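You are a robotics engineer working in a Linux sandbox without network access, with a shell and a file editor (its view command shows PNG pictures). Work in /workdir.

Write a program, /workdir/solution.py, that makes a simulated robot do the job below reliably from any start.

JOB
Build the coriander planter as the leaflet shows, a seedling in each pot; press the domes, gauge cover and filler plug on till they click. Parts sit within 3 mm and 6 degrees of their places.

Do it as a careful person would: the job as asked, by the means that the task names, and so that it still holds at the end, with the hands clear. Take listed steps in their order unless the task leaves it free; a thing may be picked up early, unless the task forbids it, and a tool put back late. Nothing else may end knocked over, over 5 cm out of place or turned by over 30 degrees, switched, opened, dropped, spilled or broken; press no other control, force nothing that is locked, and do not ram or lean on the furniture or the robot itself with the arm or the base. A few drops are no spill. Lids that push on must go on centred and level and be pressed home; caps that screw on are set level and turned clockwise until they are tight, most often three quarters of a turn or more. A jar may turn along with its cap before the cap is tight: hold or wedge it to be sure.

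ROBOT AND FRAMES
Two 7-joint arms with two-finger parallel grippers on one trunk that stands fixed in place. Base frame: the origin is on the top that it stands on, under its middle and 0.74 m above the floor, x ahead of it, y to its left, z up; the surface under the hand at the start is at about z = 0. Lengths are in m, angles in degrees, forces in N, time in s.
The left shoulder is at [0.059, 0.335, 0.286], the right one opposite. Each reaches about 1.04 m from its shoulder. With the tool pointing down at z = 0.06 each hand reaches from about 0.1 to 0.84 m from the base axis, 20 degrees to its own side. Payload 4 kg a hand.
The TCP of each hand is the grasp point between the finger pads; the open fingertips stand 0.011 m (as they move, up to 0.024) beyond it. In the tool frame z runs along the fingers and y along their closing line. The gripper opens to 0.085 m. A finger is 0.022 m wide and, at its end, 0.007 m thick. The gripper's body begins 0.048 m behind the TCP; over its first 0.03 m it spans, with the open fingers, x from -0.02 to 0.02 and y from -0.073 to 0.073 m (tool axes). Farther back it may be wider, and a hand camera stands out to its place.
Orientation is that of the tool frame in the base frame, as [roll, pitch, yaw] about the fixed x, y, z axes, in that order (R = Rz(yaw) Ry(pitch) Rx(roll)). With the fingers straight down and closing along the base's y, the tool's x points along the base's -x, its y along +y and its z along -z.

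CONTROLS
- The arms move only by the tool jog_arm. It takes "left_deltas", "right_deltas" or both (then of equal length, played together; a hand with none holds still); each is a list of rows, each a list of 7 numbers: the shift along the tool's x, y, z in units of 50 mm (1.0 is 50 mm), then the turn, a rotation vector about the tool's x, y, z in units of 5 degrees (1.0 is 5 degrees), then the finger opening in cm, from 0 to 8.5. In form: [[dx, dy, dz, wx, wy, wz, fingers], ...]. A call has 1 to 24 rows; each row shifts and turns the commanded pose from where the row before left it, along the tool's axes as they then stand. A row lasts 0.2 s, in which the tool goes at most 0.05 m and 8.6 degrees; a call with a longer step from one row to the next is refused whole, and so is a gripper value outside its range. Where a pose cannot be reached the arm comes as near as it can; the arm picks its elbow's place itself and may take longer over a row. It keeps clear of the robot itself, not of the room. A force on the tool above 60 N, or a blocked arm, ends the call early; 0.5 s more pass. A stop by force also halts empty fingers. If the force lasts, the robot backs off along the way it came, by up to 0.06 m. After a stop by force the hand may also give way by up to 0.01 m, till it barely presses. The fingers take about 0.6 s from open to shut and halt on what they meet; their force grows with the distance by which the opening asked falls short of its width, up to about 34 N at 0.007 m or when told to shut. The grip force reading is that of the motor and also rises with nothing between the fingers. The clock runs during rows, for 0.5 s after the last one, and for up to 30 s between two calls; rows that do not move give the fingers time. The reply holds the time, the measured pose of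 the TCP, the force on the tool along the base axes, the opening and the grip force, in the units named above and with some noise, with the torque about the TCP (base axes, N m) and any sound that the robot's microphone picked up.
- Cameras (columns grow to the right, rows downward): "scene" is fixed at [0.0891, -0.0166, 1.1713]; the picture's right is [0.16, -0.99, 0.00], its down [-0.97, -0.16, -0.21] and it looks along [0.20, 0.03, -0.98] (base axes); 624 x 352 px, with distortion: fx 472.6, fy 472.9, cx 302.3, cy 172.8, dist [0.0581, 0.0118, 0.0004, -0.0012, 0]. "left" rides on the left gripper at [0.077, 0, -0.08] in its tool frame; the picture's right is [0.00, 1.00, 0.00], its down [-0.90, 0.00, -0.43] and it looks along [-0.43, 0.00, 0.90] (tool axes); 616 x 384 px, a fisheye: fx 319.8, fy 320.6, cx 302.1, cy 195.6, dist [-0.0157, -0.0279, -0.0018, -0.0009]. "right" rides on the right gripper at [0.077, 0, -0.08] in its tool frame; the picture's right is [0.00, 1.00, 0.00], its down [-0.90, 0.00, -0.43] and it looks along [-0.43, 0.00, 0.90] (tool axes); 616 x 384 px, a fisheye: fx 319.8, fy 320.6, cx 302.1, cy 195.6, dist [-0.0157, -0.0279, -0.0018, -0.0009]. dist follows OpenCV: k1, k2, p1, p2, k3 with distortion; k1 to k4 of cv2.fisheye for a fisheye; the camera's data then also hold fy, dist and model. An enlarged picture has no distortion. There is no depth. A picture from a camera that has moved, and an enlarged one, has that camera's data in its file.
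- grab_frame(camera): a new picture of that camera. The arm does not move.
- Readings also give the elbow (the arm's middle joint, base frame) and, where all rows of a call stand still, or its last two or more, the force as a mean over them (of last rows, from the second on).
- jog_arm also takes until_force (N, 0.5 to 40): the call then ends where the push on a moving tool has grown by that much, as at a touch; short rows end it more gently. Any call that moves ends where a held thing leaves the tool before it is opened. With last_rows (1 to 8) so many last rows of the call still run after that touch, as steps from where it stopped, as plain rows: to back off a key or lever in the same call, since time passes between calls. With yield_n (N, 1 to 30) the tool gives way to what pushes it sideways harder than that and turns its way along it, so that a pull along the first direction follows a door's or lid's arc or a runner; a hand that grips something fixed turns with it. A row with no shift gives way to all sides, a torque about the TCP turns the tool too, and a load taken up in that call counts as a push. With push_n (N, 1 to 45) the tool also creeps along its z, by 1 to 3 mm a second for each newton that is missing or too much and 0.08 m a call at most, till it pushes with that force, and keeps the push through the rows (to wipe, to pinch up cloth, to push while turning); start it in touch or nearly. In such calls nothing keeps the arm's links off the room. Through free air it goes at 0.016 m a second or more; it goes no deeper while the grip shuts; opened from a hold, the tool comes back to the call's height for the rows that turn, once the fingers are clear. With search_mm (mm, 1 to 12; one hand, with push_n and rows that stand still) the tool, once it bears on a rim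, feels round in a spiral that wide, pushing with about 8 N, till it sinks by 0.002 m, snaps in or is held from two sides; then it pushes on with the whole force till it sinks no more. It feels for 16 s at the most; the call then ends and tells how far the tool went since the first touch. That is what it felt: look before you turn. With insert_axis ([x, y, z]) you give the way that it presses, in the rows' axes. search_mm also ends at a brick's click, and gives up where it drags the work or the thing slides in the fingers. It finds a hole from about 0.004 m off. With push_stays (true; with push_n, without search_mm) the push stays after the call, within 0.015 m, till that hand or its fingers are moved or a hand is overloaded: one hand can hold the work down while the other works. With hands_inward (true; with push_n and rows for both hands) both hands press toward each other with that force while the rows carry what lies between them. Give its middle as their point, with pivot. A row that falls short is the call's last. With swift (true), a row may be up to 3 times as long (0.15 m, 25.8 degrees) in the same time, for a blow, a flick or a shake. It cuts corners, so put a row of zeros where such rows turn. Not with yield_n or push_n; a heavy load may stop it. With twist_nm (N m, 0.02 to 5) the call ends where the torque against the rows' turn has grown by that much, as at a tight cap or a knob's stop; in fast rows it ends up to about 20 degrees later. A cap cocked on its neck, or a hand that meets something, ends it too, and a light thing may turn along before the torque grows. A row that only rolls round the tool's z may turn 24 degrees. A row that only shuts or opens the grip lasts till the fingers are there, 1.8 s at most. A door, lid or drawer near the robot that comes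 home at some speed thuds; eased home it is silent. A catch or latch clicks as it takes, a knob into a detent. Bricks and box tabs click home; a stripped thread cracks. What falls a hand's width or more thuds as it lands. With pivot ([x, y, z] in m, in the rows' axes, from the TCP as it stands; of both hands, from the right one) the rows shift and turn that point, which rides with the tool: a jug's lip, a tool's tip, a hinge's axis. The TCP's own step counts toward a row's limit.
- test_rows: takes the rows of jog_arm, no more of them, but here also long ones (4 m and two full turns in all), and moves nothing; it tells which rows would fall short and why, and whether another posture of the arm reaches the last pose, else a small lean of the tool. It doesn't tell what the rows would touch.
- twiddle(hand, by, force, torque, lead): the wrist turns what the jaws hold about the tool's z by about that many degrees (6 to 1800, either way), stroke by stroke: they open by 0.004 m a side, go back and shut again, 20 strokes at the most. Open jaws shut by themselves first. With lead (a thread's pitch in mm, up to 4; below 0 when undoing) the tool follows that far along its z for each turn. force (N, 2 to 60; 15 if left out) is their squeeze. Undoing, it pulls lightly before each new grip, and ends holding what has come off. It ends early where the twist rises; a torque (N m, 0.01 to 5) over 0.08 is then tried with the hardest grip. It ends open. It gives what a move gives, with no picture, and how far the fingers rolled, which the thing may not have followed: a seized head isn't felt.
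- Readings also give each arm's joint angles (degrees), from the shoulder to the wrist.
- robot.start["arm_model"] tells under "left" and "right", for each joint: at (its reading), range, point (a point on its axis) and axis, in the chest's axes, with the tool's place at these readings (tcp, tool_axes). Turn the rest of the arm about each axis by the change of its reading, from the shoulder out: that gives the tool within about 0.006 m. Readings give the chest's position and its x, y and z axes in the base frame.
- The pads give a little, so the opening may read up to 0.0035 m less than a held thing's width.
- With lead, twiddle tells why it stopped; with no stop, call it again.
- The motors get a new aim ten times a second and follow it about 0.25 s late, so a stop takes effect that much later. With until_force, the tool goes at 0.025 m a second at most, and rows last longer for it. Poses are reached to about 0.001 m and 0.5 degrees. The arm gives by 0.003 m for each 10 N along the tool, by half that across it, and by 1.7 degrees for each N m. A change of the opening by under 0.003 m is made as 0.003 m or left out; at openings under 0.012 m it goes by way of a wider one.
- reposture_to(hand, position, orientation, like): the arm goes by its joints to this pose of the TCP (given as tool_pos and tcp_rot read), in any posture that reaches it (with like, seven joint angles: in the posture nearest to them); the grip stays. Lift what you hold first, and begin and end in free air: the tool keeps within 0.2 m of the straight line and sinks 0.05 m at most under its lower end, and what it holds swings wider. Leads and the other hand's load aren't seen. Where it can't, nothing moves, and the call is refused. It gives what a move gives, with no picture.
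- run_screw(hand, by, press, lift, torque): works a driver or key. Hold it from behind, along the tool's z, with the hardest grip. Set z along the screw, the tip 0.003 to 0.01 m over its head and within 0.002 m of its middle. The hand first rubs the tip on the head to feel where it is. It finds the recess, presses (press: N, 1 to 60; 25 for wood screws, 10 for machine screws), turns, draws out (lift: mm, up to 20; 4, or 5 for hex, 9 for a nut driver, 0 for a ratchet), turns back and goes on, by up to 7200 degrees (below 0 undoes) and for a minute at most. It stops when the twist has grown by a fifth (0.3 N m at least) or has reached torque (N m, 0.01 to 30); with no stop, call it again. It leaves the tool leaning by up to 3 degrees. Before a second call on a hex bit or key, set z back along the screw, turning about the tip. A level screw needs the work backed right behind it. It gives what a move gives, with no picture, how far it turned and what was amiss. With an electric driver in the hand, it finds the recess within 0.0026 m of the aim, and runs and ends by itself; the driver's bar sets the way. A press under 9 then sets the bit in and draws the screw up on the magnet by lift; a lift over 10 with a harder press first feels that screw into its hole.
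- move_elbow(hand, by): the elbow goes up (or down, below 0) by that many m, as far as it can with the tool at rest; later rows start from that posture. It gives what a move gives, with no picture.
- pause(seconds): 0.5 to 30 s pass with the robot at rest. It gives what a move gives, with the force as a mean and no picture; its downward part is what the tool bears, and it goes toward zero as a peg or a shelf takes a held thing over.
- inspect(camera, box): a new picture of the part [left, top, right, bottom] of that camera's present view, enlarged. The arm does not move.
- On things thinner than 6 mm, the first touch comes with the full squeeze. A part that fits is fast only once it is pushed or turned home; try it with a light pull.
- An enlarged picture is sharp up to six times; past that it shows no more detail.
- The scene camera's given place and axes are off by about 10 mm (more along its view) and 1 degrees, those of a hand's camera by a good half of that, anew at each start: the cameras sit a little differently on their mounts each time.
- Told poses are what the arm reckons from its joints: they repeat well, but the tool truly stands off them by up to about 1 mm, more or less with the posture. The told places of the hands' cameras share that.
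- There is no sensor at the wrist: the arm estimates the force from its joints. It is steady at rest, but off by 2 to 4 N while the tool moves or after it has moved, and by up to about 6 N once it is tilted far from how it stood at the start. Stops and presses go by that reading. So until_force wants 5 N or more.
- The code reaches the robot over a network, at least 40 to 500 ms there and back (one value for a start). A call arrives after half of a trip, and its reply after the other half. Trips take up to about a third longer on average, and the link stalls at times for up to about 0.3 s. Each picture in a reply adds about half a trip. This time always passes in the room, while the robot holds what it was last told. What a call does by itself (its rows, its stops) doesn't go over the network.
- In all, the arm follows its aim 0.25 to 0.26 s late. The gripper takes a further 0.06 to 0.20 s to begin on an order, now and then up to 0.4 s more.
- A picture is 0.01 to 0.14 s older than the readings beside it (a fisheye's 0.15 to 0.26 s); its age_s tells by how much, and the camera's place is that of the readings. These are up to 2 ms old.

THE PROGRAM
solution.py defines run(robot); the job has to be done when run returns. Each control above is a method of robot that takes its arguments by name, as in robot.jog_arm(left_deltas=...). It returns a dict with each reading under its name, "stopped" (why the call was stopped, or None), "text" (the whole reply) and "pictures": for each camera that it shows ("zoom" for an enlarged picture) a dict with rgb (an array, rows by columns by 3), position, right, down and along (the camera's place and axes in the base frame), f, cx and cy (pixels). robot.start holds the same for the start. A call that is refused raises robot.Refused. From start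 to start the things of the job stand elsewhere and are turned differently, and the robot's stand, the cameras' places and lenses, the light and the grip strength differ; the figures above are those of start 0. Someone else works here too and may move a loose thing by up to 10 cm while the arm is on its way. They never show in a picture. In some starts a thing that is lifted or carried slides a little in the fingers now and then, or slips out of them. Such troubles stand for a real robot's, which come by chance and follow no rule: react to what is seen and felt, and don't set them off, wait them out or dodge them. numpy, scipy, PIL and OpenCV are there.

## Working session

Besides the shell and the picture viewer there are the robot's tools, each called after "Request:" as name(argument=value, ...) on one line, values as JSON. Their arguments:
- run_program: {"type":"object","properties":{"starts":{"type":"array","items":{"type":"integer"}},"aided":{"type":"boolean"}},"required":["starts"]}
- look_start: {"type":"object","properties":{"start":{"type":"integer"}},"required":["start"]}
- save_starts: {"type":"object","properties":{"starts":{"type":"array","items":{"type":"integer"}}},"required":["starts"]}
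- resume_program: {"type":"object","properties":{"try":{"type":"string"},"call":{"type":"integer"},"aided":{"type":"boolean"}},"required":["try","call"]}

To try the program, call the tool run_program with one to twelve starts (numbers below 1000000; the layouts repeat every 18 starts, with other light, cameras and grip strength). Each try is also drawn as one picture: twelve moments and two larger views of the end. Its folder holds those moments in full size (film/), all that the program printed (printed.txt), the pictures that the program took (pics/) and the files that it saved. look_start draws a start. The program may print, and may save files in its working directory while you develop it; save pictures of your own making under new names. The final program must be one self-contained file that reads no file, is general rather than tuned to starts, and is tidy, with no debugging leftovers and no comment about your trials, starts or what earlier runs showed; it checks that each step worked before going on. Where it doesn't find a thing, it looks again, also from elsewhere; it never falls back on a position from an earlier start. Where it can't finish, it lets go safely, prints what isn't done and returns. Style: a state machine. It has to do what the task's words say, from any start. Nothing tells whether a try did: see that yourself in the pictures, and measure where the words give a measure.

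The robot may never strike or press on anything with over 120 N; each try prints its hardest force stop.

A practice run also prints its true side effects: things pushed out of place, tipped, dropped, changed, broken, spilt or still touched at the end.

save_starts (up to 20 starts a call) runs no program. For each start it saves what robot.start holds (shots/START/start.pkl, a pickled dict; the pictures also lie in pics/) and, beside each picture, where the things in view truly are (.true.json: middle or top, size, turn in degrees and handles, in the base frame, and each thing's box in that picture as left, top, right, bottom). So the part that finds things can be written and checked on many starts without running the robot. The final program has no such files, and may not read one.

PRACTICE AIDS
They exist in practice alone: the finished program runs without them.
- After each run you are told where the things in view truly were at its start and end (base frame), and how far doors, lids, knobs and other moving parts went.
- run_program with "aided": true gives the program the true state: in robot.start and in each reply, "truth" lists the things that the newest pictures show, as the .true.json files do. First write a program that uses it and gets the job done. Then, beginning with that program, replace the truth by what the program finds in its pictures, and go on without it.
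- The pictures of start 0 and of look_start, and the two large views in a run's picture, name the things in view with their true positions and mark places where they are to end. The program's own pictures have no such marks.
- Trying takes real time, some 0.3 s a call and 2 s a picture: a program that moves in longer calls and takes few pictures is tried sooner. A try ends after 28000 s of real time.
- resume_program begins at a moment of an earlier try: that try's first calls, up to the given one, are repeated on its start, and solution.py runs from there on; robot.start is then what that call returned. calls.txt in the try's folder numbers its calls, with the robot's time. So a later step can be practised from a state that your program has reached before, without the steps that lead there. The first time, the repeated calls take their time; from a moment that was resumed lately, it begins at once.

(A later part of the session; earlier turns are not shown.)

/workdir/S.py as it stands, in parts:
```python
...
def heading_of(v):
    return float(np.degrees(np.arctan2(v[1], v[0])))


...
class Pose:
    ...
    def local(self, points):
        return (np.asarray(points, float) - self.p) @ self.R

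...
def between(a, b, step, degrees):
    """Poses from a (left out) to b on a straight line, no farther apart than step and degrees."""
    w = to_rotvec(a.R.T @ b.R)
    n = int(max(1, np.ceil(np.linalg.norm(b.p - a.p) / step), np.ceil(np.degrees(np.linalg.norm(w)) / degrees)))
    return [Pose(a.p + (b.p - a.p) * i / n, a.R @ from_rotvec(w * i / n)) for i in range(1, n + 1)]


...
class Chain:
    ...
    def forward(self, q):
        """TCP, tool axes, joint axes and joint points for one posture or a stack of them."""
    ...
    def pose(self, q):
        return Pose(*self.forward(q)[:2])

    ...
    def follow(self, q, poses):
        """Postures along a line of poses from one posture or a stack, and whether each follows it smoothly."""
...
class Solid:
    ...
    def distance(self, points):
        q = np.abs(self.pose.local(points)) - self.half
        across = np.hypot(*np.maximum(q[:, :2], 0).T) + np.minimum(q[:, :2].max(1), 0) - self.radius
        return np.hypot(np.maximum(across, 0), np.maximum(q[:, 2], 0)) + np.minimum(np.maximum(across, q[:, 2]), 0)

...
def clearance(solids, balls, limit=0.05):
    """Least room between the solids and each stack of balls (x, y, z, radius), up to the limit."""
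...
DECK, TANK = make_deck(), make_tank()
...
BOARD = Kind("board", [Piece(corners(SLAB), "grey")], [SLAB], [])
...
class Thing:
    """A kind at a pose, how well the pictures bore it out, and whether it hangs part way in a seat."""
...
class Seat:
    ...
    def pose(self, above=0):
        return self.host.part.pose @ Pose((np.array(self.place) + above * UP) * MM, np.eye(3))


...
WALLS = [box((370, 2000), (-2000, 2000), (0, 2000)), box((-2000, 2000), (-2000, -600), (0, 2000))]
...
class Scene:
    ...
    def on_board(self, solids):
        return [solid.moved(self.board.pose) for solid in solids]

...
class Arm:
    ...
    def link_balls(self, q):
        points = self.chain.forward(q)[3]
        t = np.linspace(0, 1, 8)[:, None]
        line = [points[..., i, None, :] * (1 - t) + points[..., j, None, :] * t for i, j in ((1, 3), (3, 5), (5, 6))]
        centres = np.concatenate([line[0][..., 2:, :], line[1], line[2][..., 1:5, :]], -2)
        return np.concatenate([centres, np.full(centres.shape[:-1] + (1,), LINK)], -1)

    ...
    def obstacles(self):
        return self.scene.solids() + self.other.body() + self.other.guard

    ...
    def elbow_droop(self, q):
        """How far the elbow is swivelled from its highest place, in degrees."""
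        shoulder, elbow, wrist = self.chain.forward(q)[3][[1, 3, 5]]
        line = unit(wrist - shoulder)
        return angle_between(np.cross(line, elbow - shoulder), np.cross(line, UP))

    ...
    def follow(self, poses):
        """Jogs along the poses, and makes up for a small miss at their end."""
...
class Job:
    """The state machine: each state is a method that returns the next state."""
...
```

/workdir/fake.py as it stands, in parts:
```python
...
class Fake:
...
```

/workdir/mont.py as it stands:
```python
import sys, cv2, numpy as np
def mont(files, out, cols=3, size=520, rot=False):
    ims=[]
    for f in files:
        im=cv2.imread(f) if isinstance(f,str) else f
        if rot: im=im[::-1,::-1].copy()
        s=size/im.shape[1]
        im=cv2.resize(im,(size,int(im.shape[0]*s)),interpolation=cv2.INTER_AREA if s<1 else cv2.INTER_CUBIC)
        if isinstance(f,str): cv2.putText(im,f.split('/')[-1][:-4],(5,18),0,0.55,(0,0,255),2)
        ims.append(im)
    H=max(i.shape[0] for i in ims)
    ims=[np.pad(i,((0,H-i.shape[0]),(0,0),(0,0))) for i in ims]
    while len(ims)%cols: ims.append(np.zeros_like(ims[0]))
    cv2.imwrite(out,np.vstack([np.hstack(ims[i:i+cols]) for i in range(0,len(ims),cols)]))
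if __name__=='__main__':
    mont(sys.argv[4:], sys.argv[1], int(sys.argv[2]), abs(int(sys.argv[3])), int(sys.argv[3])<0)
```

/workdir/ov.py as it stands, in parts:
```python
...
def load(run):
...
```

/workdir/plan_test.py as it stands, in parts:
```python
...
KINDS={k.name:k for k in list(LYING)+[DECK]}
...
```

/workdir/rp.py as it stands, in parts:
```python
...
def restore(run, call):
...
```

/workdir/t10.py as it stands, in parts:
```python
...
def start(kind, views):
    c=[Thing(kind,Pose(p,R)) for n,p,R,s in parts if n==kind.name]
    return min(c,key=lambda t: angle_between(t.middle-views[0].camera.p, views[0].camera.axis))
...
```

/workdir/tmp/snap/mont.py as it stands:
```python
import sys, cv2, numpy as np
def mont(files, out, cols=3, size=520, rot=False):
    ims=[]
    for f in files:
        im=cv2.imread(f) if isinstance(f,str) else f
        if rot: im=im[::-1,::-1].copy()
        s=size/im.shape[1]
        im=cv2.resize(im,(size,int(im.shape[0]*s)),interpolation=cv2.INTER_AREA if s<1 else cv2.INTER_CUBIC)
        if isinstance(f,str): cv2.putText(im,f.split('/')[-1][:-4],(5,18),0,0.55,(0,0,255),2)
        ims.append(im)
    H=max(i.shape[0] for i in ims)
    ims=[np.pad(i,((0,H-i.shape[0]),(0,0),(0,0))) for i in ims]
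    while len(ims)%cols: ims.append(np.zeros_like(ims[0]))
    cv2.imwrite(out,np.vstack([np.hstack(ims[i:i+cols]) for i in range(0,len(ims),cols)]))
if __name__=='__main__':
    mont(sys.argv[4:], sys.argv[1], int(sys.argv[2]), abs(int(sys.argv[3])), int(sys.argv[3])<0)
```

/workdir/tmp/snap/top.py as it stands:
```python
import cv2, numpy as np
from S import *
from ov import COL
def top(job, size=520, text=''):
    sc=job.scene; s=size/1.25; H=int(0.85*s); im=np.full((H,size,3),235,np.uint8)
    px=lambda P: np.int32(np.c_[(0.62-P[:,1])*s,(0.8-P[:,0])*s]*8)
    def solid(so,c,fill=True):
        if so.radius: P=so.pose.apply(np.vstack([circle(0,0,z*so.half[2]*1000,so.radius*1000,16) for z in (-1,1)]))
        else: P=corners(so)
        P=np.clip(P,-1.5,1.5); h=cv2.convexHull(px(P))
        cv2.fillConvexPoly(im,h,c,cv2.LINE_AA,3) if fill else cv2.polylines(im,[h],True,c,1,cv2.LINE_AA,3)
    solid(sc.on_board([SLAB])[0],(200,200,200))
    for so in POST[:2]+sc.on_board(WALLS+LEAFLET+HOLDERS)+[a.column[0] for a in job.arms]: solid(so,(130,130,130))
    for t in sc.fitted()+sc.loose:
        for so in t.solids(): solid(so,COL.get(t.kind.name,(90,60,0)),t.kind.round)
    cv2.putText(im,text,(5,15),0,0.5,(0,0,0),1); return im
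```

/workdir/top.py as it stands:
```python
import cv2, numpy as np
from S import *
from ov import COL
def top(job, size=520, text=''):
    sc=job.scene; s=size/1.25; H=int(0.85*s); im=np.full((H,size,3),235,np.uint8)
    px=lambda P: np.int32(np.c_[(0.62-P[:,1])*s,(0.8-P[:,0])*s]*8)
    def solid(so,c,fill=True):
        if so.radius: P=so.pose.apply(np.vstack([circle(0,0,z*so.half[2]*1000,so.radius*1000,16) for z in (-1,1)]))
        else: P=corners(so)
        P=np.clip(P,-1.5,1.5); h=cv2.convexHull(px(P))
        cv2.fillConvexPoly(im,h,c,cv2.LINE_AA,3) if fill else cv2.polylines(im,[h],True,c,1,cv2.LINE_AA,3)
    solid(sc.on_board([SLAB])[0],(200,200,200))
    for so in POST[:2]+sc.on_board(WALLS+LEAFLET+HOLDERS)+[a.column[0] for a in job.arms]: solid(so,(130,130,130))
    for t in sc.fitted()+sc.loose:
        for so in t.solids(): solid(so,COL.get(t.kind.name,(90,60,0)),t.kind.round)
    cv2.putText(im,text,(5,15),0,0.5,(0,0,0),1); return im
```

```bash
cd /workdir; cat tmp/p1.txt; cat lg.sh; for r in 57 58 60 61 63 64 65; do echo == $r; grep -n -E "SETBACK|AGAIN|REFUSED|BAD" runs/020_start$r/log.txt | cut -c1-200; done
```

```text
choose: no dome can be taken
choose: no dome can be taken
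choose: no dome can be taken
choose: no dome can be taken
choose: no dome can be taken
choose: no dome can be taken
choose: no dome can be taken
choose: no dome can be taken
Not fitted: dome
layout 14: robot 1018s calls 431 rep 19 cpu 130s setbacks 8 | wiR0.0 wiR0.0 wiR0.6 wiL~8.0 wiL~4.2 wiL0.0 deL0.0 flR0.0 fiR0.1 gaR~6.0 gaR0.0 poL0.0 poL0.0 poR~4.1 poR0.0 poL~10.5 poL~4.0 poL0.0 seL0.0 seL0.0 seL0.1 seL0.0 doR~4.1 doR0.0 doR~4.6 doR0.0 doR~6.3 doR0.0
The planter is built.
layout 15: robot 947s calls 397 rep 8 cpu 207s setbacks 0 | wiR0.0 wiR0.2 wiR1.1 wiL0.4 deL0.0 flR0.0 fiR1.3 gaR~4.0 gaR0.0 poL0.0 poR0.0 poR0.0 poL~4.0 poL0.0 seL0.0 seL0.0 seR0.0 seR~8.6 seR~4.3 seR0.0 doR0.0 doR~4.5 doR0.0 doL~4.2 doL0.0 doR~7.0 doR0.0
choose: no dome can be taken
choose: no dome can be taken
choose: no dome can be taken
choose: no dome can be taken
choose: no dome can be taken
choose: no dome can be taken
choose: no dome can be taken
choose: no dome can be taken
Not fitted: dome
layout 16: robot 1019s calls 441 rep 2 cpu 120s setbacks 8 | wiR0.2 wiR0.1 wiR0.0 wiL0.1 deL0.0 flR0.0 fiR~4.1 fiR0.0 gaR~8.5 gaR~4.2 gaR0.0 poL0.0 poL0.0 poL0.0 poL~10.3 poL~4.1 poL0.0 seL0.0 seL0.3 seL~4.0 seL0.0 seL~8.2 seL~4.0 seL0.0 doR~5.0 doR0.0 doR~5.0 doR0.0 doR~5.3 doR0.0
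#!/bin/bash
# lg.sh run from to
awk -v a=${2:-0} -v b=${3:-9999} '{ if (match($0,/ c[0-9]+ cpu/)) c=substr($0,RSTART+2,RLENGTH-6)+0; if (c>=a && c<=b) print }' runs/$1/log.txt | sed -E 's/^\[ *[0-9.]+ (c[0-9]+) cpu[0-9]+\]/\1/; s/jog_arm //; s/\(right hand\)|\(left hand\)//; s/  +/ /g' | cut -c1-${W:-200}
== 57
364:[ 823.1 c408 cpu138]     check seedling [-0.4, -1.0, -0.4] tilt 1.3 b0.32/0.4 BAD
571:[1325.8 c661 cpu191] AGAIN does not go in 6.9
592:[1364.3 c684 cpu194] SETBACK grasp the dome is not where it was seen
593:[1364.3 c684 cpu194] SETBACK grasp the dome is not where it was seen
598:[1390.2 c697 cpu197] SETBACK grasp the dome is not where it was seen
599:[1390.2 c697 cpu197] SETBACK grasp the dome is not where it was seen
604:[1408.7 c709 cpu200] SETBACK grasp the dome is not where it was seen
605:[1408.7 c709 cpu200] SETBACK grasp the dome is not where it was seen
610:[1434.9 c722 cpu202] SETBACK grasp the dome is not where it was seen
611:[1434.9 c722 cpu202] SETBACK grasp the dome is not where it was seen
617:[1447.4 c729 cpu204] SETBACK grasp the left arm stopped on its way (it fell short)
618:[1447.4 c729 cpu204] SETBACK grasp the left arm stopped on its way (it fell short)
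624:[1464.5 c741 cpu206] SETBACK grasp the dome is not where it was seen
625:[1464.5 c741 cpu206] SETBACK grasp the dome is not where it was seen
630:[1488.8 c754 cpu209] SETBACK grasp the dome is not where it was seen
631:[1488.8 c754 cpu209] SETBACK grasp the dome is not where it was seen
636:[1509.7 c766 cpu211] SETBACK grasp the dome is not where it was seen
637:[1509.7 c766 cpu211] SETBACK grasp the dome is not where it was seen
642:[1527.9 c778 cpu214] SETBACK grasp the dome is not where it was seen
643:[1527.9 c778 cpu214] SETBACK grasp the dome is not where it was seen
648:[1549.4 c790 cpu216] SETBACK grasp the dome is not where it was seen
649:[1549.4 c790 cpu216] SETBACK grasp the dome is not where it was seen
== 58
194:[ 322.8 c154 cpu84] SETBACK insert the wick sits askew in the fingers
258:[ 401.9 c204 cpu92] AGAIN does not go in 4.5
311:[ 475.9 c244 cpu104] SETBACK grasp the fingers missed the filler plug
312:[ 475.9 c244 cpu104] SETBACK grasp the fingers missed the filler plug
408:[ 611.5 c319 cpu129] REFUSED reposture_to it found no way there; nothing moved {'position': [0.659, -0.02, 0.396], 'orientation': [166.93, -62.399, 51.522], 'like': [4.02, 19.595, -22.347, 100.111
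410:[ 614.6 c320 cpu129] REFUSED reposture_to it found no way there; nothing moved {'position': [0.659, -0.02, 0.396], 'orientation': [166.93, -62.399, 51.522], 'like': [4.02, 19.595, -22.347, 100.111
413:[ 618.1 c322 cpu129] REFUSED reposture_to it found no way there; nothing moved {'position': [0.315, -0.223, 0.25], 'orientation': [179.979, 0.022, 30.214], 'like': [-53.926, 10.483, -84.769, 116.4
414:[ 618.1 c322 cpu129] REFUSED reposture_to it found no way there; nothing moved {'position': [0.588, -0.185, 0.326], 'orientation': [167.475, -41.305, 27.856], 'like': [-24.913, 14.992, -53.585, 10
718:[1046.6 c556 cpu198] REFUSED reposture_to it found no way there; nothing moved {'position': [0.487, 0.074, 0.455], 'orientation': [-114.269, 11.275, -48.039], 'like': [-11.481, 6.312, -55.562, 110
721:[1055.2 c558 cpu198] REFUSED reposture_to it found no way there; nothing moved {'position': [0.34, 0.184, 0.25], 'orientation': [-180.0, -63.0, 20.0], 'like': [87.062, 32.836, 0.052, 109.575, -90.
722:[1055.2 c558 cpu198] REFUSED reposture_to it found no way there; nothing moved {'position': [0.456, 0.157, 0.336], 'orientation': [-123.919, -21.41, -37.323], 'like': [37.131, 19.668, -28.474, 109
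778:[1148.9 c605 cpu212] SETBACK grasp the hand met something on its way to the dome
779:[1148.9 c605 cpu212] SETBACK grasp the hand met something on its way to the dome
798:[1177.0 c619 cpu221] REFUSED reposture_to it found no way there; nothing moved {'position': [0.475, -0.236, 0.427], 'orientation': [-150.846, -8.112, -103.146], 'like': [65.412, 0.254, 35.299, 92.
822:[1219.6 c638 cpu223]     check dome [0.2, -0.9, 0.1] tilt 0.9 b0.31/1.1 BAD
== 60
88:[ 257.0 c115 cpu69] REFUSED reposture_to it found no way there; nothing moved {'position': [0.29, -0.091, 0.25], 'orientation': [179.998, -0.008, 15.327], 'like': [99.461, 10.634, 63.036, 111.54, -
90:[ 259.9 c116 cpu69] REFUSED reposture_to it found no way there; nothing moved {'position': [0.29, -0.091, 0.25], 'orientation': [179.998, -0.008, 15.327], 'like': [99.461, 10.634, 63.036, 111.54, -
415:[ 906.7 c475 cpu160] REFUSED reposture_to it found no way there; nothing moved {'position': [0.449, -0.119, 0.54], 'orientation': [161.729, 74.293, 113.434], 'like': [-49.061, -9.365, -86.449, 105
417:[ 909.5 c476 cpu160] REFUSED reposture_to it found no way there; nothing moved {'position': [0.449, -0.119, 0.54], 'orientation': [161.729, 74.293, 113.434], 'like': [-49.061, -9.365, -86.449, 105
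420:[ 913.2 c478 cpu160] REFUSED reposture_to it found no way there; nothing moved {'position': [0.29, -0.091, 0.202], 'orientation': [179.972, -0.015, 120.056], 'like': [-91.182, -36.088, -129.926, 8
421:[ 913.2 c478 cpu160] REFUSED reposture_to it found no way there; nothing moved {'position': [0.325, -0.217, 0.395], 'orientation': [175.917, 48.62, 106.002], 'like': [-70.241, -22.794, -108.163, 9
446:[ 955.9 c503 cpu166] REFUSED reposture_to it found no way there; nothing moved {'position': [0.328, 0.118, 0.308], 'orientation': [-140.142, -12.43, -154.967], 'like': [-66.504, -8.501, -59.578, 1
448:[ 958.2 c504 cpu166] SETBACK reset the left hand lost its part
503:[1101.6 c580 cpu185] SETBACK grasp the hand met something on its way to the dome
504:[1101.6 c580 cpu185] SETBACK grasp the hand met something on its way to the dome
580:[1217.9 c639 cpu201] SETBACK reset the right arm took another posture than planned
585:[1222.3 c641 cpu204] REFUSED reposture_to it found no way there; nothing moved {'position': [0.449, -0.084, 0.25], 'orientation': [180.0, 45.0, -100.0], 'like': [4.88, 17.427, 0.072, 116.653, -60.
586:[1222.3 c641 cpu204] REFUSED reposture_to it found no way there; nothing moved {'position': [0.55, -0.121, 0.303], 'orientation': [-135.012, 15.742, -67.731], 'like': [26.59, 8.814, 15.736, 118.17
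623:[1288.7 c671 cpu210] AGAIN does not go in 7.5
== 61
253:[ 632.1 c288 cpu111] SETBACK grasp the fingers missed the pot
254:[ 632.1 c288 cpu111] SETBACK grasp the fingers missed the pot
310:[ 774.8 c351 cpu137] REFUSED reposture_to it found no way there; nothing moved {'position': [0.29, -0.158, 0.179], 'orientation': [179.96, -0.015, 105.152], 'like': [-13.087, 16.118, -59.372, 123.
419:[1002.1 c462 cpu169] REFUSED reposture_to it found no way there; nothing moved {'position': [0.447, 0.105, 0.446], 'orientation': [-174.388, 59.305, -120.401], 'like': [-68.81, -16.909, -92.768, 1
459:[1083.7 c501 cpu174] SETBACK reset the right arm stopped on its way (stopped in row 2 (right hand): the arm was blocked (upper arm on something outside); the commanded pose is now the measured one
513:[1172.8 c542 cpu190] REFUSED reposture_to it found no way there; nothing moved {'position': [0.238, -0.575, 0.25], 'orientation': [-180.0, -63.0, -160.0], 'like': [-3.329, 37.97, 23.969, 101.858, 
== 63
183:[ 415.8 c208 cpu85] REFUSED reposture_to it found no way there; nothing moved {'position': [0.525, -0.245, 0.288], 'orientation': [133.049, 8.557, 115.935], 'like': [78.354, 0.997, 78.143, 131.371
185:[ 419.1 c209 cpu85] REFUSED reposture_to it found no way there; nothing moved {'position': [0.525, -0.245, 0.288], 'orientation': [133.049, 8.557, 115.935], 'like': [78.354, 0.997, 78.143, 131.371
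188:[ 422.5 c211 cpu85] REFUSED reposture_to it found no way there; nothing moved {'position': [0.446, -0.073, 0.25], 'orientation': [180.0, -63.0, 80.0], 'like': [151.416, -28.738, 150.427, 125.432, 
196:[ 438.6 c219 cpu85] SETBACK reset the right arm stopped on its way (stopped in row 3 (right hand): the arm was blocked (upper arm on something outside); the commanded pose is now the measured one)
315:[ 624.1 c311 cpu110] SETBACK reset the left hand lost its part
701:[1250.5 c614 cpu192] AGAIN does not go in 8.4
== 64
74:[ 228.2 c95 cpu69] REFUSED reposture_to it found no way there; nothing moved {'position': [0.194, -0.549, 0.195], 'orientation': [178.11, -1.648, -32.797], 'like': [39.017, -20.903, 80.291, 131.165
302:[ 778.8 c361 cpu147] REFUSED reposture_to it found no way there; nothing moved {'position': [0.24, -0.025, 0.179], 'orientation': [-179.986, 0.003, 90.102], 'like': [-94.563, -23.936, -144.847, 10
404:[1009.8 c472 cpu181] SETBACK carry the left hand lost its part
459:[1144.2 c538 cpu195]     check seedling [-1.4, 0.1, -0.5] tilt 1.5 b0.28/0.4 BAD
460:[1149.9 c542 cpu195]     check seedling [-0.8, -0.0, -0.1] tilt 0.9 b0.29/0.7 BAD
461:[1149.9 c542 cpu195] SETBACK verify the seedling is not home
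472:[1201.5 c567 cpu209] REFUSED reposture_to it found no way there; nothing moved {'position': [0.275, 0.067, 0.342], 'orientation': [151.513, 9.556, 12.668], 'like': [-51.406, -14.469, -59.723, 112.
501:[1293.7 c606 cpu217] SETBACK carry the right arm stopped on its way (it fell short)
517:[1331.1 c625 cpu222] SETBACK carry the right arm stopped on its way (it fell short)
533:[1367.5 c644 cpu227] SETBACK carry the right arm stopped on its way (it fell short)
549:[1403.3 c663 cpu231] SETBACK carry the right arm stopped on its way (it fell short)
565:[1440.5 c682 cpu236] SETBACK carry the right arm stopped on its way (it fell short)
581:[1477.2 c701 cpu241] SETBACK carry the right arm stopped on its way (it fell short)
597:[1513.7 c720 cpu245] SETBACK carry the right arm stopped on its way (it fell short)
613:[1549.3 c739 cpu250] SETBACK carry the right arm stopped on its way (it fell short)
== 65
117:[ 204.7 c97 cpu62] SETBACK grasp the left arm stopped on its way (it fell short)
118:[ 204.7 c97 cpu62] SETBACK grasp the left arm stopped on its way (it fell short)
122:[ 207.1 c98 cpu65] SETBACK reset the left arm finds no clear way
126:[ 212.0 c99 cpu68] SETBACK reset the left arm finds no clear way
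549:[ 805.5 c430 cpu174] SETBACK choose no pot can be taken
876:[1278.2 c684 cpu248] AGAIN does not go in 8.4
886:[1301.6 c691 cpu248] AGAIN does not go in 8.3
1023:[1510.2 c797 cpu265] SETBACK approach the right arm stopped on its way (stopped in row 12 (right hand): the arm was blocked (upper arm on something outside); the commanded pose is now the measure
```

View /workdir/runs/020_start55/film.png

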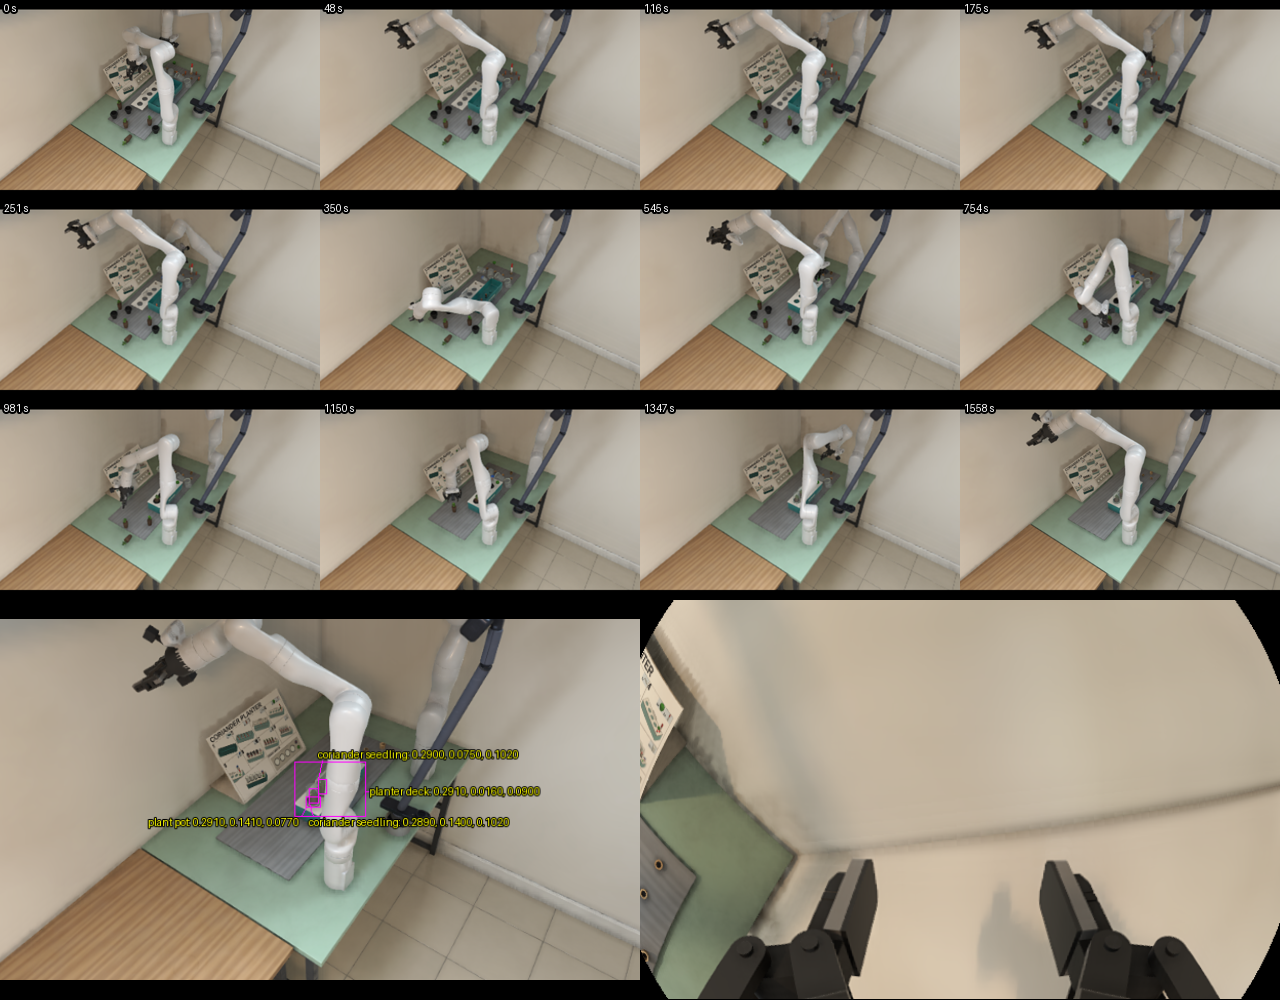

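```bash
cd /workdir && W=260 ./lg.sh 020_start61 496 503; echo; W=260 ./lg.sh 020_start63 206 221; echo; W=260 ./lg.sh 020_start65 794 799; head -c 1500 runs/020_start61/calls.txt; cat ld.py rp.py
```

```text
c497 in hand foot [-40.5, 1.1, 37.5] ax [ 0.816 -0.008 -0.577] b0.80 
c498 {'until_force': 7} [448.0, -144.2, 74.7] F [0.0, 0.2, -1.5] gap 0.0518 the right upper arm leant on something, up to 9 N
c499 {'until_force': 5} [448.4, -144.4, 67.5] F [-0.4, -0.5, -0.8] gap 0.0518 the right upper arm leant on something, up to 27 N | stopped in row 11 : touch
c499 let go [450.4, -137.7, 12.7] rel seat [110.6, 160.8, -76.3] clicked
c500 {} [448.7, -143.9, 68.4] F [-0.5, -0.6, -1.7] gap 0.0637 the right upper arm leant on something, up to 19 N
c501 {} [443.8, -141.3, 71.7] F [0.7, -0.1, -1.6] gap 0.0637 the right upper arm leant on something, up to 65 N | hardest press of base, trunk or arm so far: 60 N | stops so far: 1 | stopped in row 2 : the arm was blocked (upper arm on something outside)
c501 SETBACK reset the right arm stopped on its way (stopped in row 2 : the arm was blocked (upper arm on something outside); the commanded pose is now the measured one)
c501 RECOVER right 
c502 {} [443.9, -141.4, 71.6] F [0.6, -0.1, -1.6] gap 0.0765 the right upper arm leant on something, up to 8 N | hardest press of base, trunk or arm so far: 60 N | stops so far: 1
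c503 {} [437.9, -139.5, 75.9] F [-0.2, -0.3, -1.8] gap 0.0765 the right upper arm leant on something, up to 57 N | hardest press of base, trunk or arm so far: 60 N | stops so far: 2 | stopped in row 3 : the arm was blocked (upper arm on something outside)
c503 CHOOSE right 
c503 APPROACH right dome@[450, -138, 50] ax[0.0, 0.0, 1.0] b1.00

c206 shut 28.0 38.8
c207 held gauge cover@[426, -463, 13] ax[-0.85, 0.53, 0.01] b0.88 gap 28.0 w 29.5 open 45.5 cost 5.0 tilt 30 slant 63 foot [-22.6, 0.0, 34.6] ax [ 0.891 -0. -0.454]
c207 RESET right 
c208 REFUSED reposture_to it found no way there; nothing moved {'position': [0.525, -0.245, 0.288], 'orientation': [133.049, 8.557, 115.935], 'like': [78.354, 0.997, 78.143, 131.371, 98.605, -13.892, 14.287]} [[-32.5, -2.5, -6.5, 55.2, -1.1, 67.4, 30.8], [10.1
c209 reposture_to {'hand': 'right'} [506.4, -355.5, 192.8] F [1.2, 1.1, 0.7] gap 0.028 
c209 REFUSED reposture_to it found no way there; nothing moved {'position': [0.525, -0.245, 0.288], 'orientation': [133.049, 8.557, 115.935], 'like': [78.354, 0.997, 78.143, 131.371, 98.605, -13.892, 14.287]} [[-32.5, -2.5, -6.5, 55.2, -1.1, 67.4, 30.8], [41.3
c210 reposture_to {'hand': 'right'} [524.2, -298.2, 246.4] F [-0.4, -0.1, -0.2] gap 0.028 
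c211 reposture_to {'hand': 'right'} [525.1, -244.4, 288.9] F [0.3, 0.7, -0.6] gap 0.028 
c211 REFUSED reposture_to it found no way there; nothing moved {'position': [0.446, -0.073, 0.25], 'orientation': [180.0, -63.0, 80.0], 'like': [151.416, -28.738, 150.427, 125.432, 105.612, -51.126, -35.585]} [[-32.5, -2.5, -6.5, 55.2, -1.1, 67.4, 30.8], [74.8
c212 reposture_to {'hand': 'right'} [500.7, -153.6, 318.8] F [-1.3, -0.6, -2.2] gap 0.028 
c213 reposture_to {'hand': 'right'} [446.7, -73.3, 249.7] F [-2.1, -2.7, -2.2] gap 0.028 
c215 in hand foot [-21.5, 0.8, 33.5] ax [ 0.888 -0. -0.46 ] b0.87 
c216 {'until_force': 7} [445.6, -73.0, 55.3] F [-0.2, -1.5, -2.6] gap 0.0276 
c217 {'until_force': 5} [445.4, -72.2, 48.6] F [0.4, -0.9, 0.8] gap 0.0276 stopped in row 10 : touch
c217 let go [449.9, -52.7, 14.2] rel seat [-67.7, 136.4, -71.7] clicked
c219 {} [436.1, -71.5, 53.1] F [-0.1, 1.2, -1.4] gap 0.0388 the right upper arm leant on something, up to 62 N | hardest press of base, trunk or arm so far: 59 N | stops so far: 1 | stopped in row 3 : the arm was blocked (upper arm on something outside)
c219 SETBACK reset the right arm stopped on its way (stopped in row 3 : the arm was blocked (upper arm on something outside); the commanded pose is now the measured one)
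c219 RECOVER right 
c220 {} [436.0, -71.3, 53.3] F [0.3, 0.4, -1.7] gap 0.0508 the right upper arm leant on something, up to 14 N | hardest press of base, trunk or arm so far: 59 N | stops so far: 1
c221 {} [427.4, -67.9, 55.9] F [2.0, -1.4, -3.6] gap 0.0508 the right upper arm leant on something, up to 63 N | hardest press of base, trunk or arm so far: 61 N | stops so far: 2 | stopped in row 2 : the arm was blocked (upper arm on something outside)
c221 CHOOSE right 
c221 APPROACH right gauge cover@[450, -53, 38] ax[0.0, 0.0, 1.0] b1.00

c794 check dome [-0.2, -2.1, 1.3] tilt 0.7 b0.70/1.0 ok
c794 CHOOSE right 
c794 APPROACH right dome@[193, -281, 39] ax[-0.22, -0.98, -0.0] b0.88
c795 {} [218.5, -272.7, 218.4] F [1.0, -0.2, -1.3] gap 0.0853 head pan, tilt: [-4.1, 61.1]
c797 {} [199.4, -342.6, 228.7] F [0.5, -0.7, -0.5] gap 0.0853 the right upper arm leant on something, up to 35 N | head pan, tilt: [-4.1, 61.1] | stops so far: 1 | stopped in row 12 : the arm was blocked (upper arm on something outside)
c797 SETBACK approach the right arm stopped on its way (stopped in row 12 : the arm was blocked (upper arm on something outside); the commanded pose is now the measured one)
c797 RECOVER right 
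c798 {} [199.5, -342.6, 228.8] F [0.5, -0.7, -0.6] gap 0.0853 the right upper arm leant on something, up to 14 N | head pan, tilt: [-4.1, 61.1] | stops so far: 1
c799 {} [211.6, -362.6, 272.8] F [0.4, -1.0, -2.2] gap 0.0853 the right upper arm leant on something, up to 13 N | head pan, tilt: [-4.1, 61.1] | stops so far: 1
c799 CHOOSE right 
c799 APPROACH right dome@[193, -281, 39] ax[-0.22, -0.98, -0.0] b0.88
1 3.5 s jog_arm
2 6.6 s jog_arm
3 6.9 s inspect
4 9.4 s jog_arm
5 9.7 s inspect
6 11.7 s jog_arm
7 12.1 s inspect
8 15.4 s jog_arm
9 15.8 s inspect
10 19.2 s jog_arm
11 19.5 s inspect
12 31.5 s jog_arm
13 31.8 s inspect
14 34.2 s jog_arm
15 34.6 s inspect
16 37.2 s jog_arm
17 37.5 s inspect
18 40.2 s jog_arm
19 40.5 s inspect
20 44.7 s jog_arm
21 48.0 s jog_arm
22 48.3 s inspect
23 50.8 s jog_arm
24 51.1 s inspect
25 56.5 s jog_arm
26 56.8 s inspect
27 60.2 s jog_arm
28 60.6 s inspect
29 64.0 s jog_arm
30 64.3 s inspect
31 72.2 s jog_arm
32 72.5 s inspect
33 75.1 s jog_arm
34 75.4 s inspect
35 79.0 s jog_arm
36 79.3 s inspect
37 82.0 s jog_arm
38 82.3 s inspect
39 110.8 s jog_arm
40 111.2 s inspect
41 114.3 s jog_arm
42 114.6 s inspect
43 122.2 s jog_arm
44 122.5 s inspect
45 125.1 s jog_arm
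46 125.4 s test_rows
47 128.4 s jog_arm
48 130.0 s jog_arm
49 132.0 s jog_arm
50 137.9 s jog_arm
51 138.2 s inspect
52 138.7 s inspect
53 140.7 s jog_arm
54 141.0 s inspect
55 142.9 s jog_arm
56 146.4 s jog_arm
57 147.8 s jog_arm
58 149.9 s jog_arm
59 150.2 s inspect
60 156.0 s jog_arm
61 156.3 s inspect
62 161.1 s jog_arm
63 161.4 s inspect
64 167.7 s jog_arm
65 168.1 s inspect
66 170.5 s jog_arm
67 170.8 s test_rows
68 173.8 s jog_arm
69 175.5 s jog_arm
70 177.5 s jog_arm
71 182.1 s jog_arm
72 182.4 s inspect
73 183.0 s inspect
74 184.8 s jog_arm
75 185.1 s inspect
76 186.9 s jog_arm
77 190.3 s jog_arm
78 191.7 s jog_arm
79 193.7 s jog_arm
80 194.1 s inspect
81 200.2 s jog_arm
82 200.5 """Loads the zoom pictures of a run as views."""
import json, glob, pickle, os, time, cv2, numpy as np
from S import *
import fake
from mont import mont
def load_run(run, hands=None, upto=None):
    n = int(run.split('start')[1]); robot = fake.Fake(n % 18)
    job = Job(robot); arms = {a.hand: a for a in job.arms}
    meta = pickle.load(open(f'runs/{run}/views.pkl','rb')) if os.path.exists(f'runs/{run}/views.pkl') else None
    views = []
    for i, f in enumerate(sorted(glob.glob(f'runs/{run}/pics/*zoom.json'))[:upto]):
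        d = json.load(open(f)); d['rgb'] = cv2.imread(f[:-4]+'png')[:, :, ::-1]
        if meta:
            if i >= len(meta): break
            m = meta[i]
            for h in HANDS: arms[h].q = m['q'][h]; arms[h].pose = arms[h].chain.pose(m['q'][h])
            a = arms[m['hand']]; a.pose = Pose(*m['pose']); gap = m['gap']
            extra = [s.grown(0.008) for s in a.links()[:3] + a.other.body()]
        else:
            a = arms[hands(i)]; a.pose = camera_pose(d) @ a.mount.inverse(); gap = 0.085; extra = []; m = {}
        v = View(d, a, [s.moved(a.pose).grown(0.002) for s in finger_solids(gap)] + extra); v.rgb = d['rgb']; v.meta = m; v.file = f
        views.append(v)
    return job, arms, views
from ov import draw
"""Restores a job on the kinematic robot from a snap of a run."""
import pickle, numpy as np, S, fake
from S import *
KINDS={k.name:k for k in list(LYING)+[DECK]}
def restore(run, call):
    n=int(run.split('start')[1]); start=pickle.load(open(f'runs/{run}/start.pkl','rb')); robot=fake.Fake(start); j=Job(robot)
    m=[m for m in pickle.load(open(f'runs/{run}/views.pkl','rb')) if m['call']<=call][-1]; d=m['scene']
    j.scene.board=Thing(BOARD,Pose(*d['board']))
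    for s,f in zip(j.scene.seats,d['fitted']): s.part=f and Thing(s.kind,Pose(*f))
    j.scene.loose=[Thing(KINDS[k],Pose(p,R),b) for k,p,R,b in d['loose']]
    for a in j.arms: robot.q[a.hand]=np.array(m['q'][a.hand]); a.correction=d['cor'][a.hand]
    robot.gap[m['hand']]=m['gap']
    for a in j.arms: a.read(robot.reply())
    j.arm=j.arms[HANDS.index(m['hand'])]; j.seat=j.scene.seats[m['seat']]
    return j,robot,m
```

```bash
cd /workdir && grep -c "head pan" runs/020_*/log.txt; cat > t30.py <<'E'
from rp import *
import glob,re
for run,call in (('020_start61',497),('020_start63',215),('020_start65',796),('019_start43',472)):
    j,robot,m=restore(run,call); a=j.arms[1]
    pts=a.chain.forward(a.q)[3]
    print(run,m['call'],a.q,'shoulder',pts[1].round(3),'elbow',pts[3].round(3),'wrist',pts[5].round(3),'droop',round(a.elbow_droop(a.q)))
    so=a.obstacles(); B=a.link_balls(a.q)
    d=np.array([(s.distance(B[:,:3])-B[:,3]).min() for s in so]); i=d.argsort()[:3]
    print('   ',[(int(k),d[k].round(3),so[k].pose.p.round(2)) for k in i], j.scene.board.pose.p.round(3))
E
OMP_NUM_THREADS=1 python3 t30.py; grep -h "leant" runs/0*/log.txt | sed -E 's/.*(the [a-z]+ [a-z ]+ leant).*/\1/' | sort | uniq -c; grep -l leant runs/0*/log.txt
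```

```text
runs/020_start55/log.txt:0
runs/020_start57/log.txt:0
runs/020_start58/log.txt:519
runs/020_start60/log.txt:0
runs/020_start61/log.txt:0
runs/020_start63/log.txt:0
runs/020_start64/log.txt:0
runs/020_start65/log.txt:568
020_start61 497 [-50.1  63.2 -60.7 124.2 -17.4  13.2 108.1] shoulder [ 0.056 -0.333  0.286] elbow [ 0.293 -0.622  0.481] wrist [ 0.403 -0.395  0.293] droop 52
    [(6, np.float64(0.009), array([ 0.36, -1.39,  1.  ])), (36, np.float64(0.106), array([ 0.31, -0.22,  0.13])), (35, np.float64(0.11), array([ 0.31, -0.22,  0.11]))] [ 0.359 -0.086  0.   ]
020_start63 215 [148.3 -58.5 144.4 128.1  89.9 -33.1   1.2] shoulder [ 0.063 -0.325  0.286] elbow [ 0.373 -0.503  0.509] wrist [ 0.398 -0.344  0.239] droop 31
    [(6, np.float64(0.024), array([ 0.36, -1.28,  1.  ])), (61, np.float64(0.079), array([ 0.38, -0.25,  0.04])), (62, np.float64(0.081), array([ 0.36, -0.28,  0.04]))] [0.361 0.018 0.   ]
020_start65 796 [ 39.5 -11.   36.  134.6  -7.3  61.   88.9] shoulder [ 0.064 -0.334  0.286] elbow [ 0.005 -0.384  0.7  ] wrist [ 0.258 -0.339  0.518] droop 9
    [(6, np.float64(0.149), array([ 0.36, -1.29,  1.  ])), (36, np.float64(0.292), array([ 0.31, -0.12,  0.13])), (4, np.float64(0.296), array([-0.09,  0.  ,  0.42]))] [0.356 0.012 0.   ]
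019_start43 470 [-51.8  54.8 -47.6 121.1 -37.2  28.7 131.9] shoulder [ 0.056 -0.333  0.286] elbow [ 0.265 -0.603  0.532] wrist [ 0.406 -0.453  0.294] droop 38
    [(6, np.float64(0.029), array([ 0.36, -1.39,  1.  ])), (36, np.float64(0.144), array([ 0.32, -0.22,  0.13])), (35, np.float64(0.147), array([ 0.32, -0.22,  0.11]))] [ 0.359 -0.086  0.   ]
     21 the right upper arm leant
runs/019_start43/log.txt
runs/020_start58/log.txt
runs/020_start60/log.txt
runs/020_start61/log.txt
runs/020_start63/log.txt
runs/020_start65/log.txt
```

```bash
cd /workdir && grep -h -B3 "leant" runs/020_start58/log.txt runs/020_start60/log.txt runs/019_start43/log.txt| cut -c1-250; cat > t31.py <<'E'
from rp import *
for run,call,ps in (('020_start61',497,[(448,-144.2,74.7),(448.4,-144.4,67.5),(443.8,-141.3,71.7)]),('020_start63',215,[(445.4,-72.2,48.6),(436.1,-71.5,53.1),(427.4,-67.9,55.9)])):
    j,robot,m=restore(run,call); a=j.arms[1]; q=a.q; P=a.pose
    for p in ps:
        G=Pose(np.array(p)/1000,P.R); path,_=a.chain.follow(q,between(P,G,0.005,3)); q=path[-1]; P=G
        pts=a.chain.forward(q)[3]; so=j.scene.on_board(WALLS); B=a.link_balls(q)
        print(run,q.round(0),'elbow',pts[3].round(3),'room',clearance(so,B,0.2).round(3), 'elbow in board', j.scene.board.pose.local(pts[3]).round(3), 'yaw',heading_of(j.scene.board.pose.R[:,0]))
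E
OMP_NUM_THREADS=1 python3 t31.py
```

```text
[1136.5 c601 cpu211]     jog_arm {} [430.9, -571.8, 134.2] F [1.8, -3.3, 0.5] gap 0.0852 head pan, tilt: [3.6, 62.1]
[1143.4 c602 cpu212]     aim dome@[429, -573, 38] ax[-0.0, -0.0, 1.0] b0.82 shift [-0.2, -0.0, 0.1] all 0.68 close 0.72/1.2
[1143.4 c603 cpu212]     jog_arm {} [427.8, -572.0, 119.2] F [2.6, -3.2, 0.8] gap 0.0691 head pan, tilt: [3.6, 62.1]
[1145.0 c605 cpu212]     jog_arm {'until_force': 9} [429.4, -580.5, 76.2] F [2.0, -2.1, -1.6] gap 0.0691 the right upper arm leant on something, up to 66 N | head pan, tilt: [3.6, 62.1] | hardest press of base, trunk or arm so far: 66 N | stops so fa
--
[1084.6 c571 cpu182] APPROACH right dome@[305, -296, 39] ax[-0.08, -1.0, 0.01] b0.65
[1090.9 c575 cpu184] GRASP right dome@[305, -298, 38] ax[-0.09, -1.0, 0.02] b0.92
[1095.7 c577 cpu185]     aim dome@[305, -297, 38] ax[-0.09, -1.0, -0.01] b0.92 shift [-0.1, 0.3, -0.2] all 0.77 close 0.86/1.1
[1097.4 c580 cpu185]     jog_arm {'until_force': 9} [305.0, -320.9, 47.0] F [1.9, -1.1, -4.1] gap 0.0691 the right upper arm leant on something, up to 73 N | hardest press of base, trunk or arm so far: 72 N | stops so far: 1 | stopped in row 12 (righ
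--
[ 854.6 c468 cpu137] RESET right 
[ 859.6 c470 cpu138]     in hand foot [-41.5, -0.2, 38.8] ax [ 0.822 -0.002 -0.57 ] b0.58 58 56 41 67 65 23 15 27 9 31 20
[ 859.6 c471 cpu138]     jog_arm {'until_force': 7} [449.2, -205.1, 76.1] F [0.2, -3.2, -0.4] gap 0.052 
[ 862.2 c472 cpu138]     jog_arm {'until_force': 5} [450.4, -207.6, 67.8] F [0.4, -3.0, -0.8] gap 0.052 the right upper arm leant on something, up to 42 N | hardest press of base, trunk or arm so far: 42 N
[ 865.3 c472 cpu138]     let go [451.9, -200.1, 11.5] rel seat [174.7, 159.7, -77.7] clicked
[ 865.3 c473 cpu138]     jog_arm {} [450.6, -207.4, 67.2] F [1.1, -4.2, -0.8] gap 0.0628 the right upper arm leant on something, up to 51 N | hardest press of base, trunk or arm so far: 51 N
[ 866.5 c474 cpu138]     jog_arm {} [449.2, -206.9, 68.2] F [1.3, -3.4, -1.7] gap 0.0628 the right upper arm leant on something, up to 68 N | hardest press of base, trunk or arm so far: 66 N | stops so far: 1 | stopped in row 2 (right hand): the arm 
[ 867.4 c474 cpu138] SETBACK reset the right arm stopped on its way (stopped in row 2 (right hand): the arm was blocked (upper arm on something outside); the commanded pose is now the measured one)
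[ 867.4 c474 cpu138] RECOVER right 
[ 867.4 c475 cpu138]     jog_arm {} [449.4, -206.8, 68.3] F [0.4, -3.6, -1.3] gap 0.0749 the right upper arm leant on something, up to 10 N | hardest press of base, trunk or arm so far: 66 N | stops so far: 1
[ 868.8 c476 cpu138]     jog_arm {} [446.3, -216.6, 76.6] F [0.6, -3.4, -0.9] gap 0.0749 the right upper arm leant on something, up to 20 N | hardest press of base, trunk or arm so far: 66 N | stops so far: 2 | stopped in row 3 (right hand): the arm 
[ 870.0 c476 cpu138] CHOOSE right 
[ 870.0 c476 cpu139] APPROACH right dome@[450, -197, 51] ax[-0.0, -0.0, 1.0] b1.00
[ 870.0 c477 cpu139]     jog_arm {} [411.5, -231.1, 213.7] F [2.3, -3.8, -1.2] gap 0.0851 the right upper arm leant on something, up to 9 N | hardest press of base, trunk or arm so far: 66 N | stops so far: 2
020_start61 [-49.  69. -58. 124. -15.   9. 111.] elbow [ 0.313 -0.63   0.439] room 0.001 elbow in board [-0.048 -0.544  0.439] yaw 0.2620298783945366
020_start61 [-49.  71. -57. 124. -15.   9. 112.] elbow [ 0.316 -0.631  0.432] room -0.0 elbow in board [-0.046 -0.545  0.432] yaw 0.2620298783945366
020_start61 [-49.  70. -58. 125. -15.   8. 111.] elbow [ 0.315 -0.63   0.435] room 0.0 elbow in board [-0.046 -0.545  0.435] yaw 0.2620298783945366
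020_start63 [150. -66. 148. 126.  86. -34.  11.] elbow [ 0.401 -0.507  0.458] room 0.02 elbow in board [ 0.039 -0.525  0.458] yaw 0.07844354961084844
020_start63 [150. -66. 148. 128.  84. -34.  14.] elbow [ 0.399 -0.506  0.462] room 0.021 elbow in board [ 0.037 -0.524  0.462] yaw 0.07844354961084844
020_start63 [151. -65. 148. 130.  81. -35.  16.] elbow [ 0.4   -0.502  0.465] room 0.025 elbow in board [ 0.038 -0.52   0.465] yaw 0.07844354961084844
```

```bash
cd /workdir && cat > t32.py <<'E'
"""Top views of the layouts."""
from plan_test import *
from top import top
from mont import mont
def scene_job(layout):
    f=f'scenes/{layout}.pkl' if layout.isdigit() else sorted(glob.glob(f'runs/{layout}/scene*.pkl'))[0]
    d=pickle.load(open(f,'rb')); robot=fake.Fake(int(layout) if layout.isdigit() else pickle.load(open(f'runs/{layout}/start.pkl','rb'))); j=Job(robot)
    j.scene.board=Thing(BOARD,Pose(*d['board'])); j.scene.seats[0].part=Thing(TANK,Pose(*d['fitted'][0]))
    j.scene.loose=[Thing(KINDS[n],Pose(p,R),0.9) for n,p,R,b in d['loose']]
    return j,robot
if __name__=='__main__':
    ims=[top(scene_job(l)[0],600,l) for l in sys.argv[1:]]
    mont(ims,'tmp/a.jpg',3,600)
E
cp runs/020_start64/scene*.pkl scenes/10.pkl; OMP_NUM_THREADS=1 python3 t32.py 2 5 8 14 16 3 10 12 11; ls runs/020_start64/scene*
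```

```text
runs/020_start64/scene039.pkl
```

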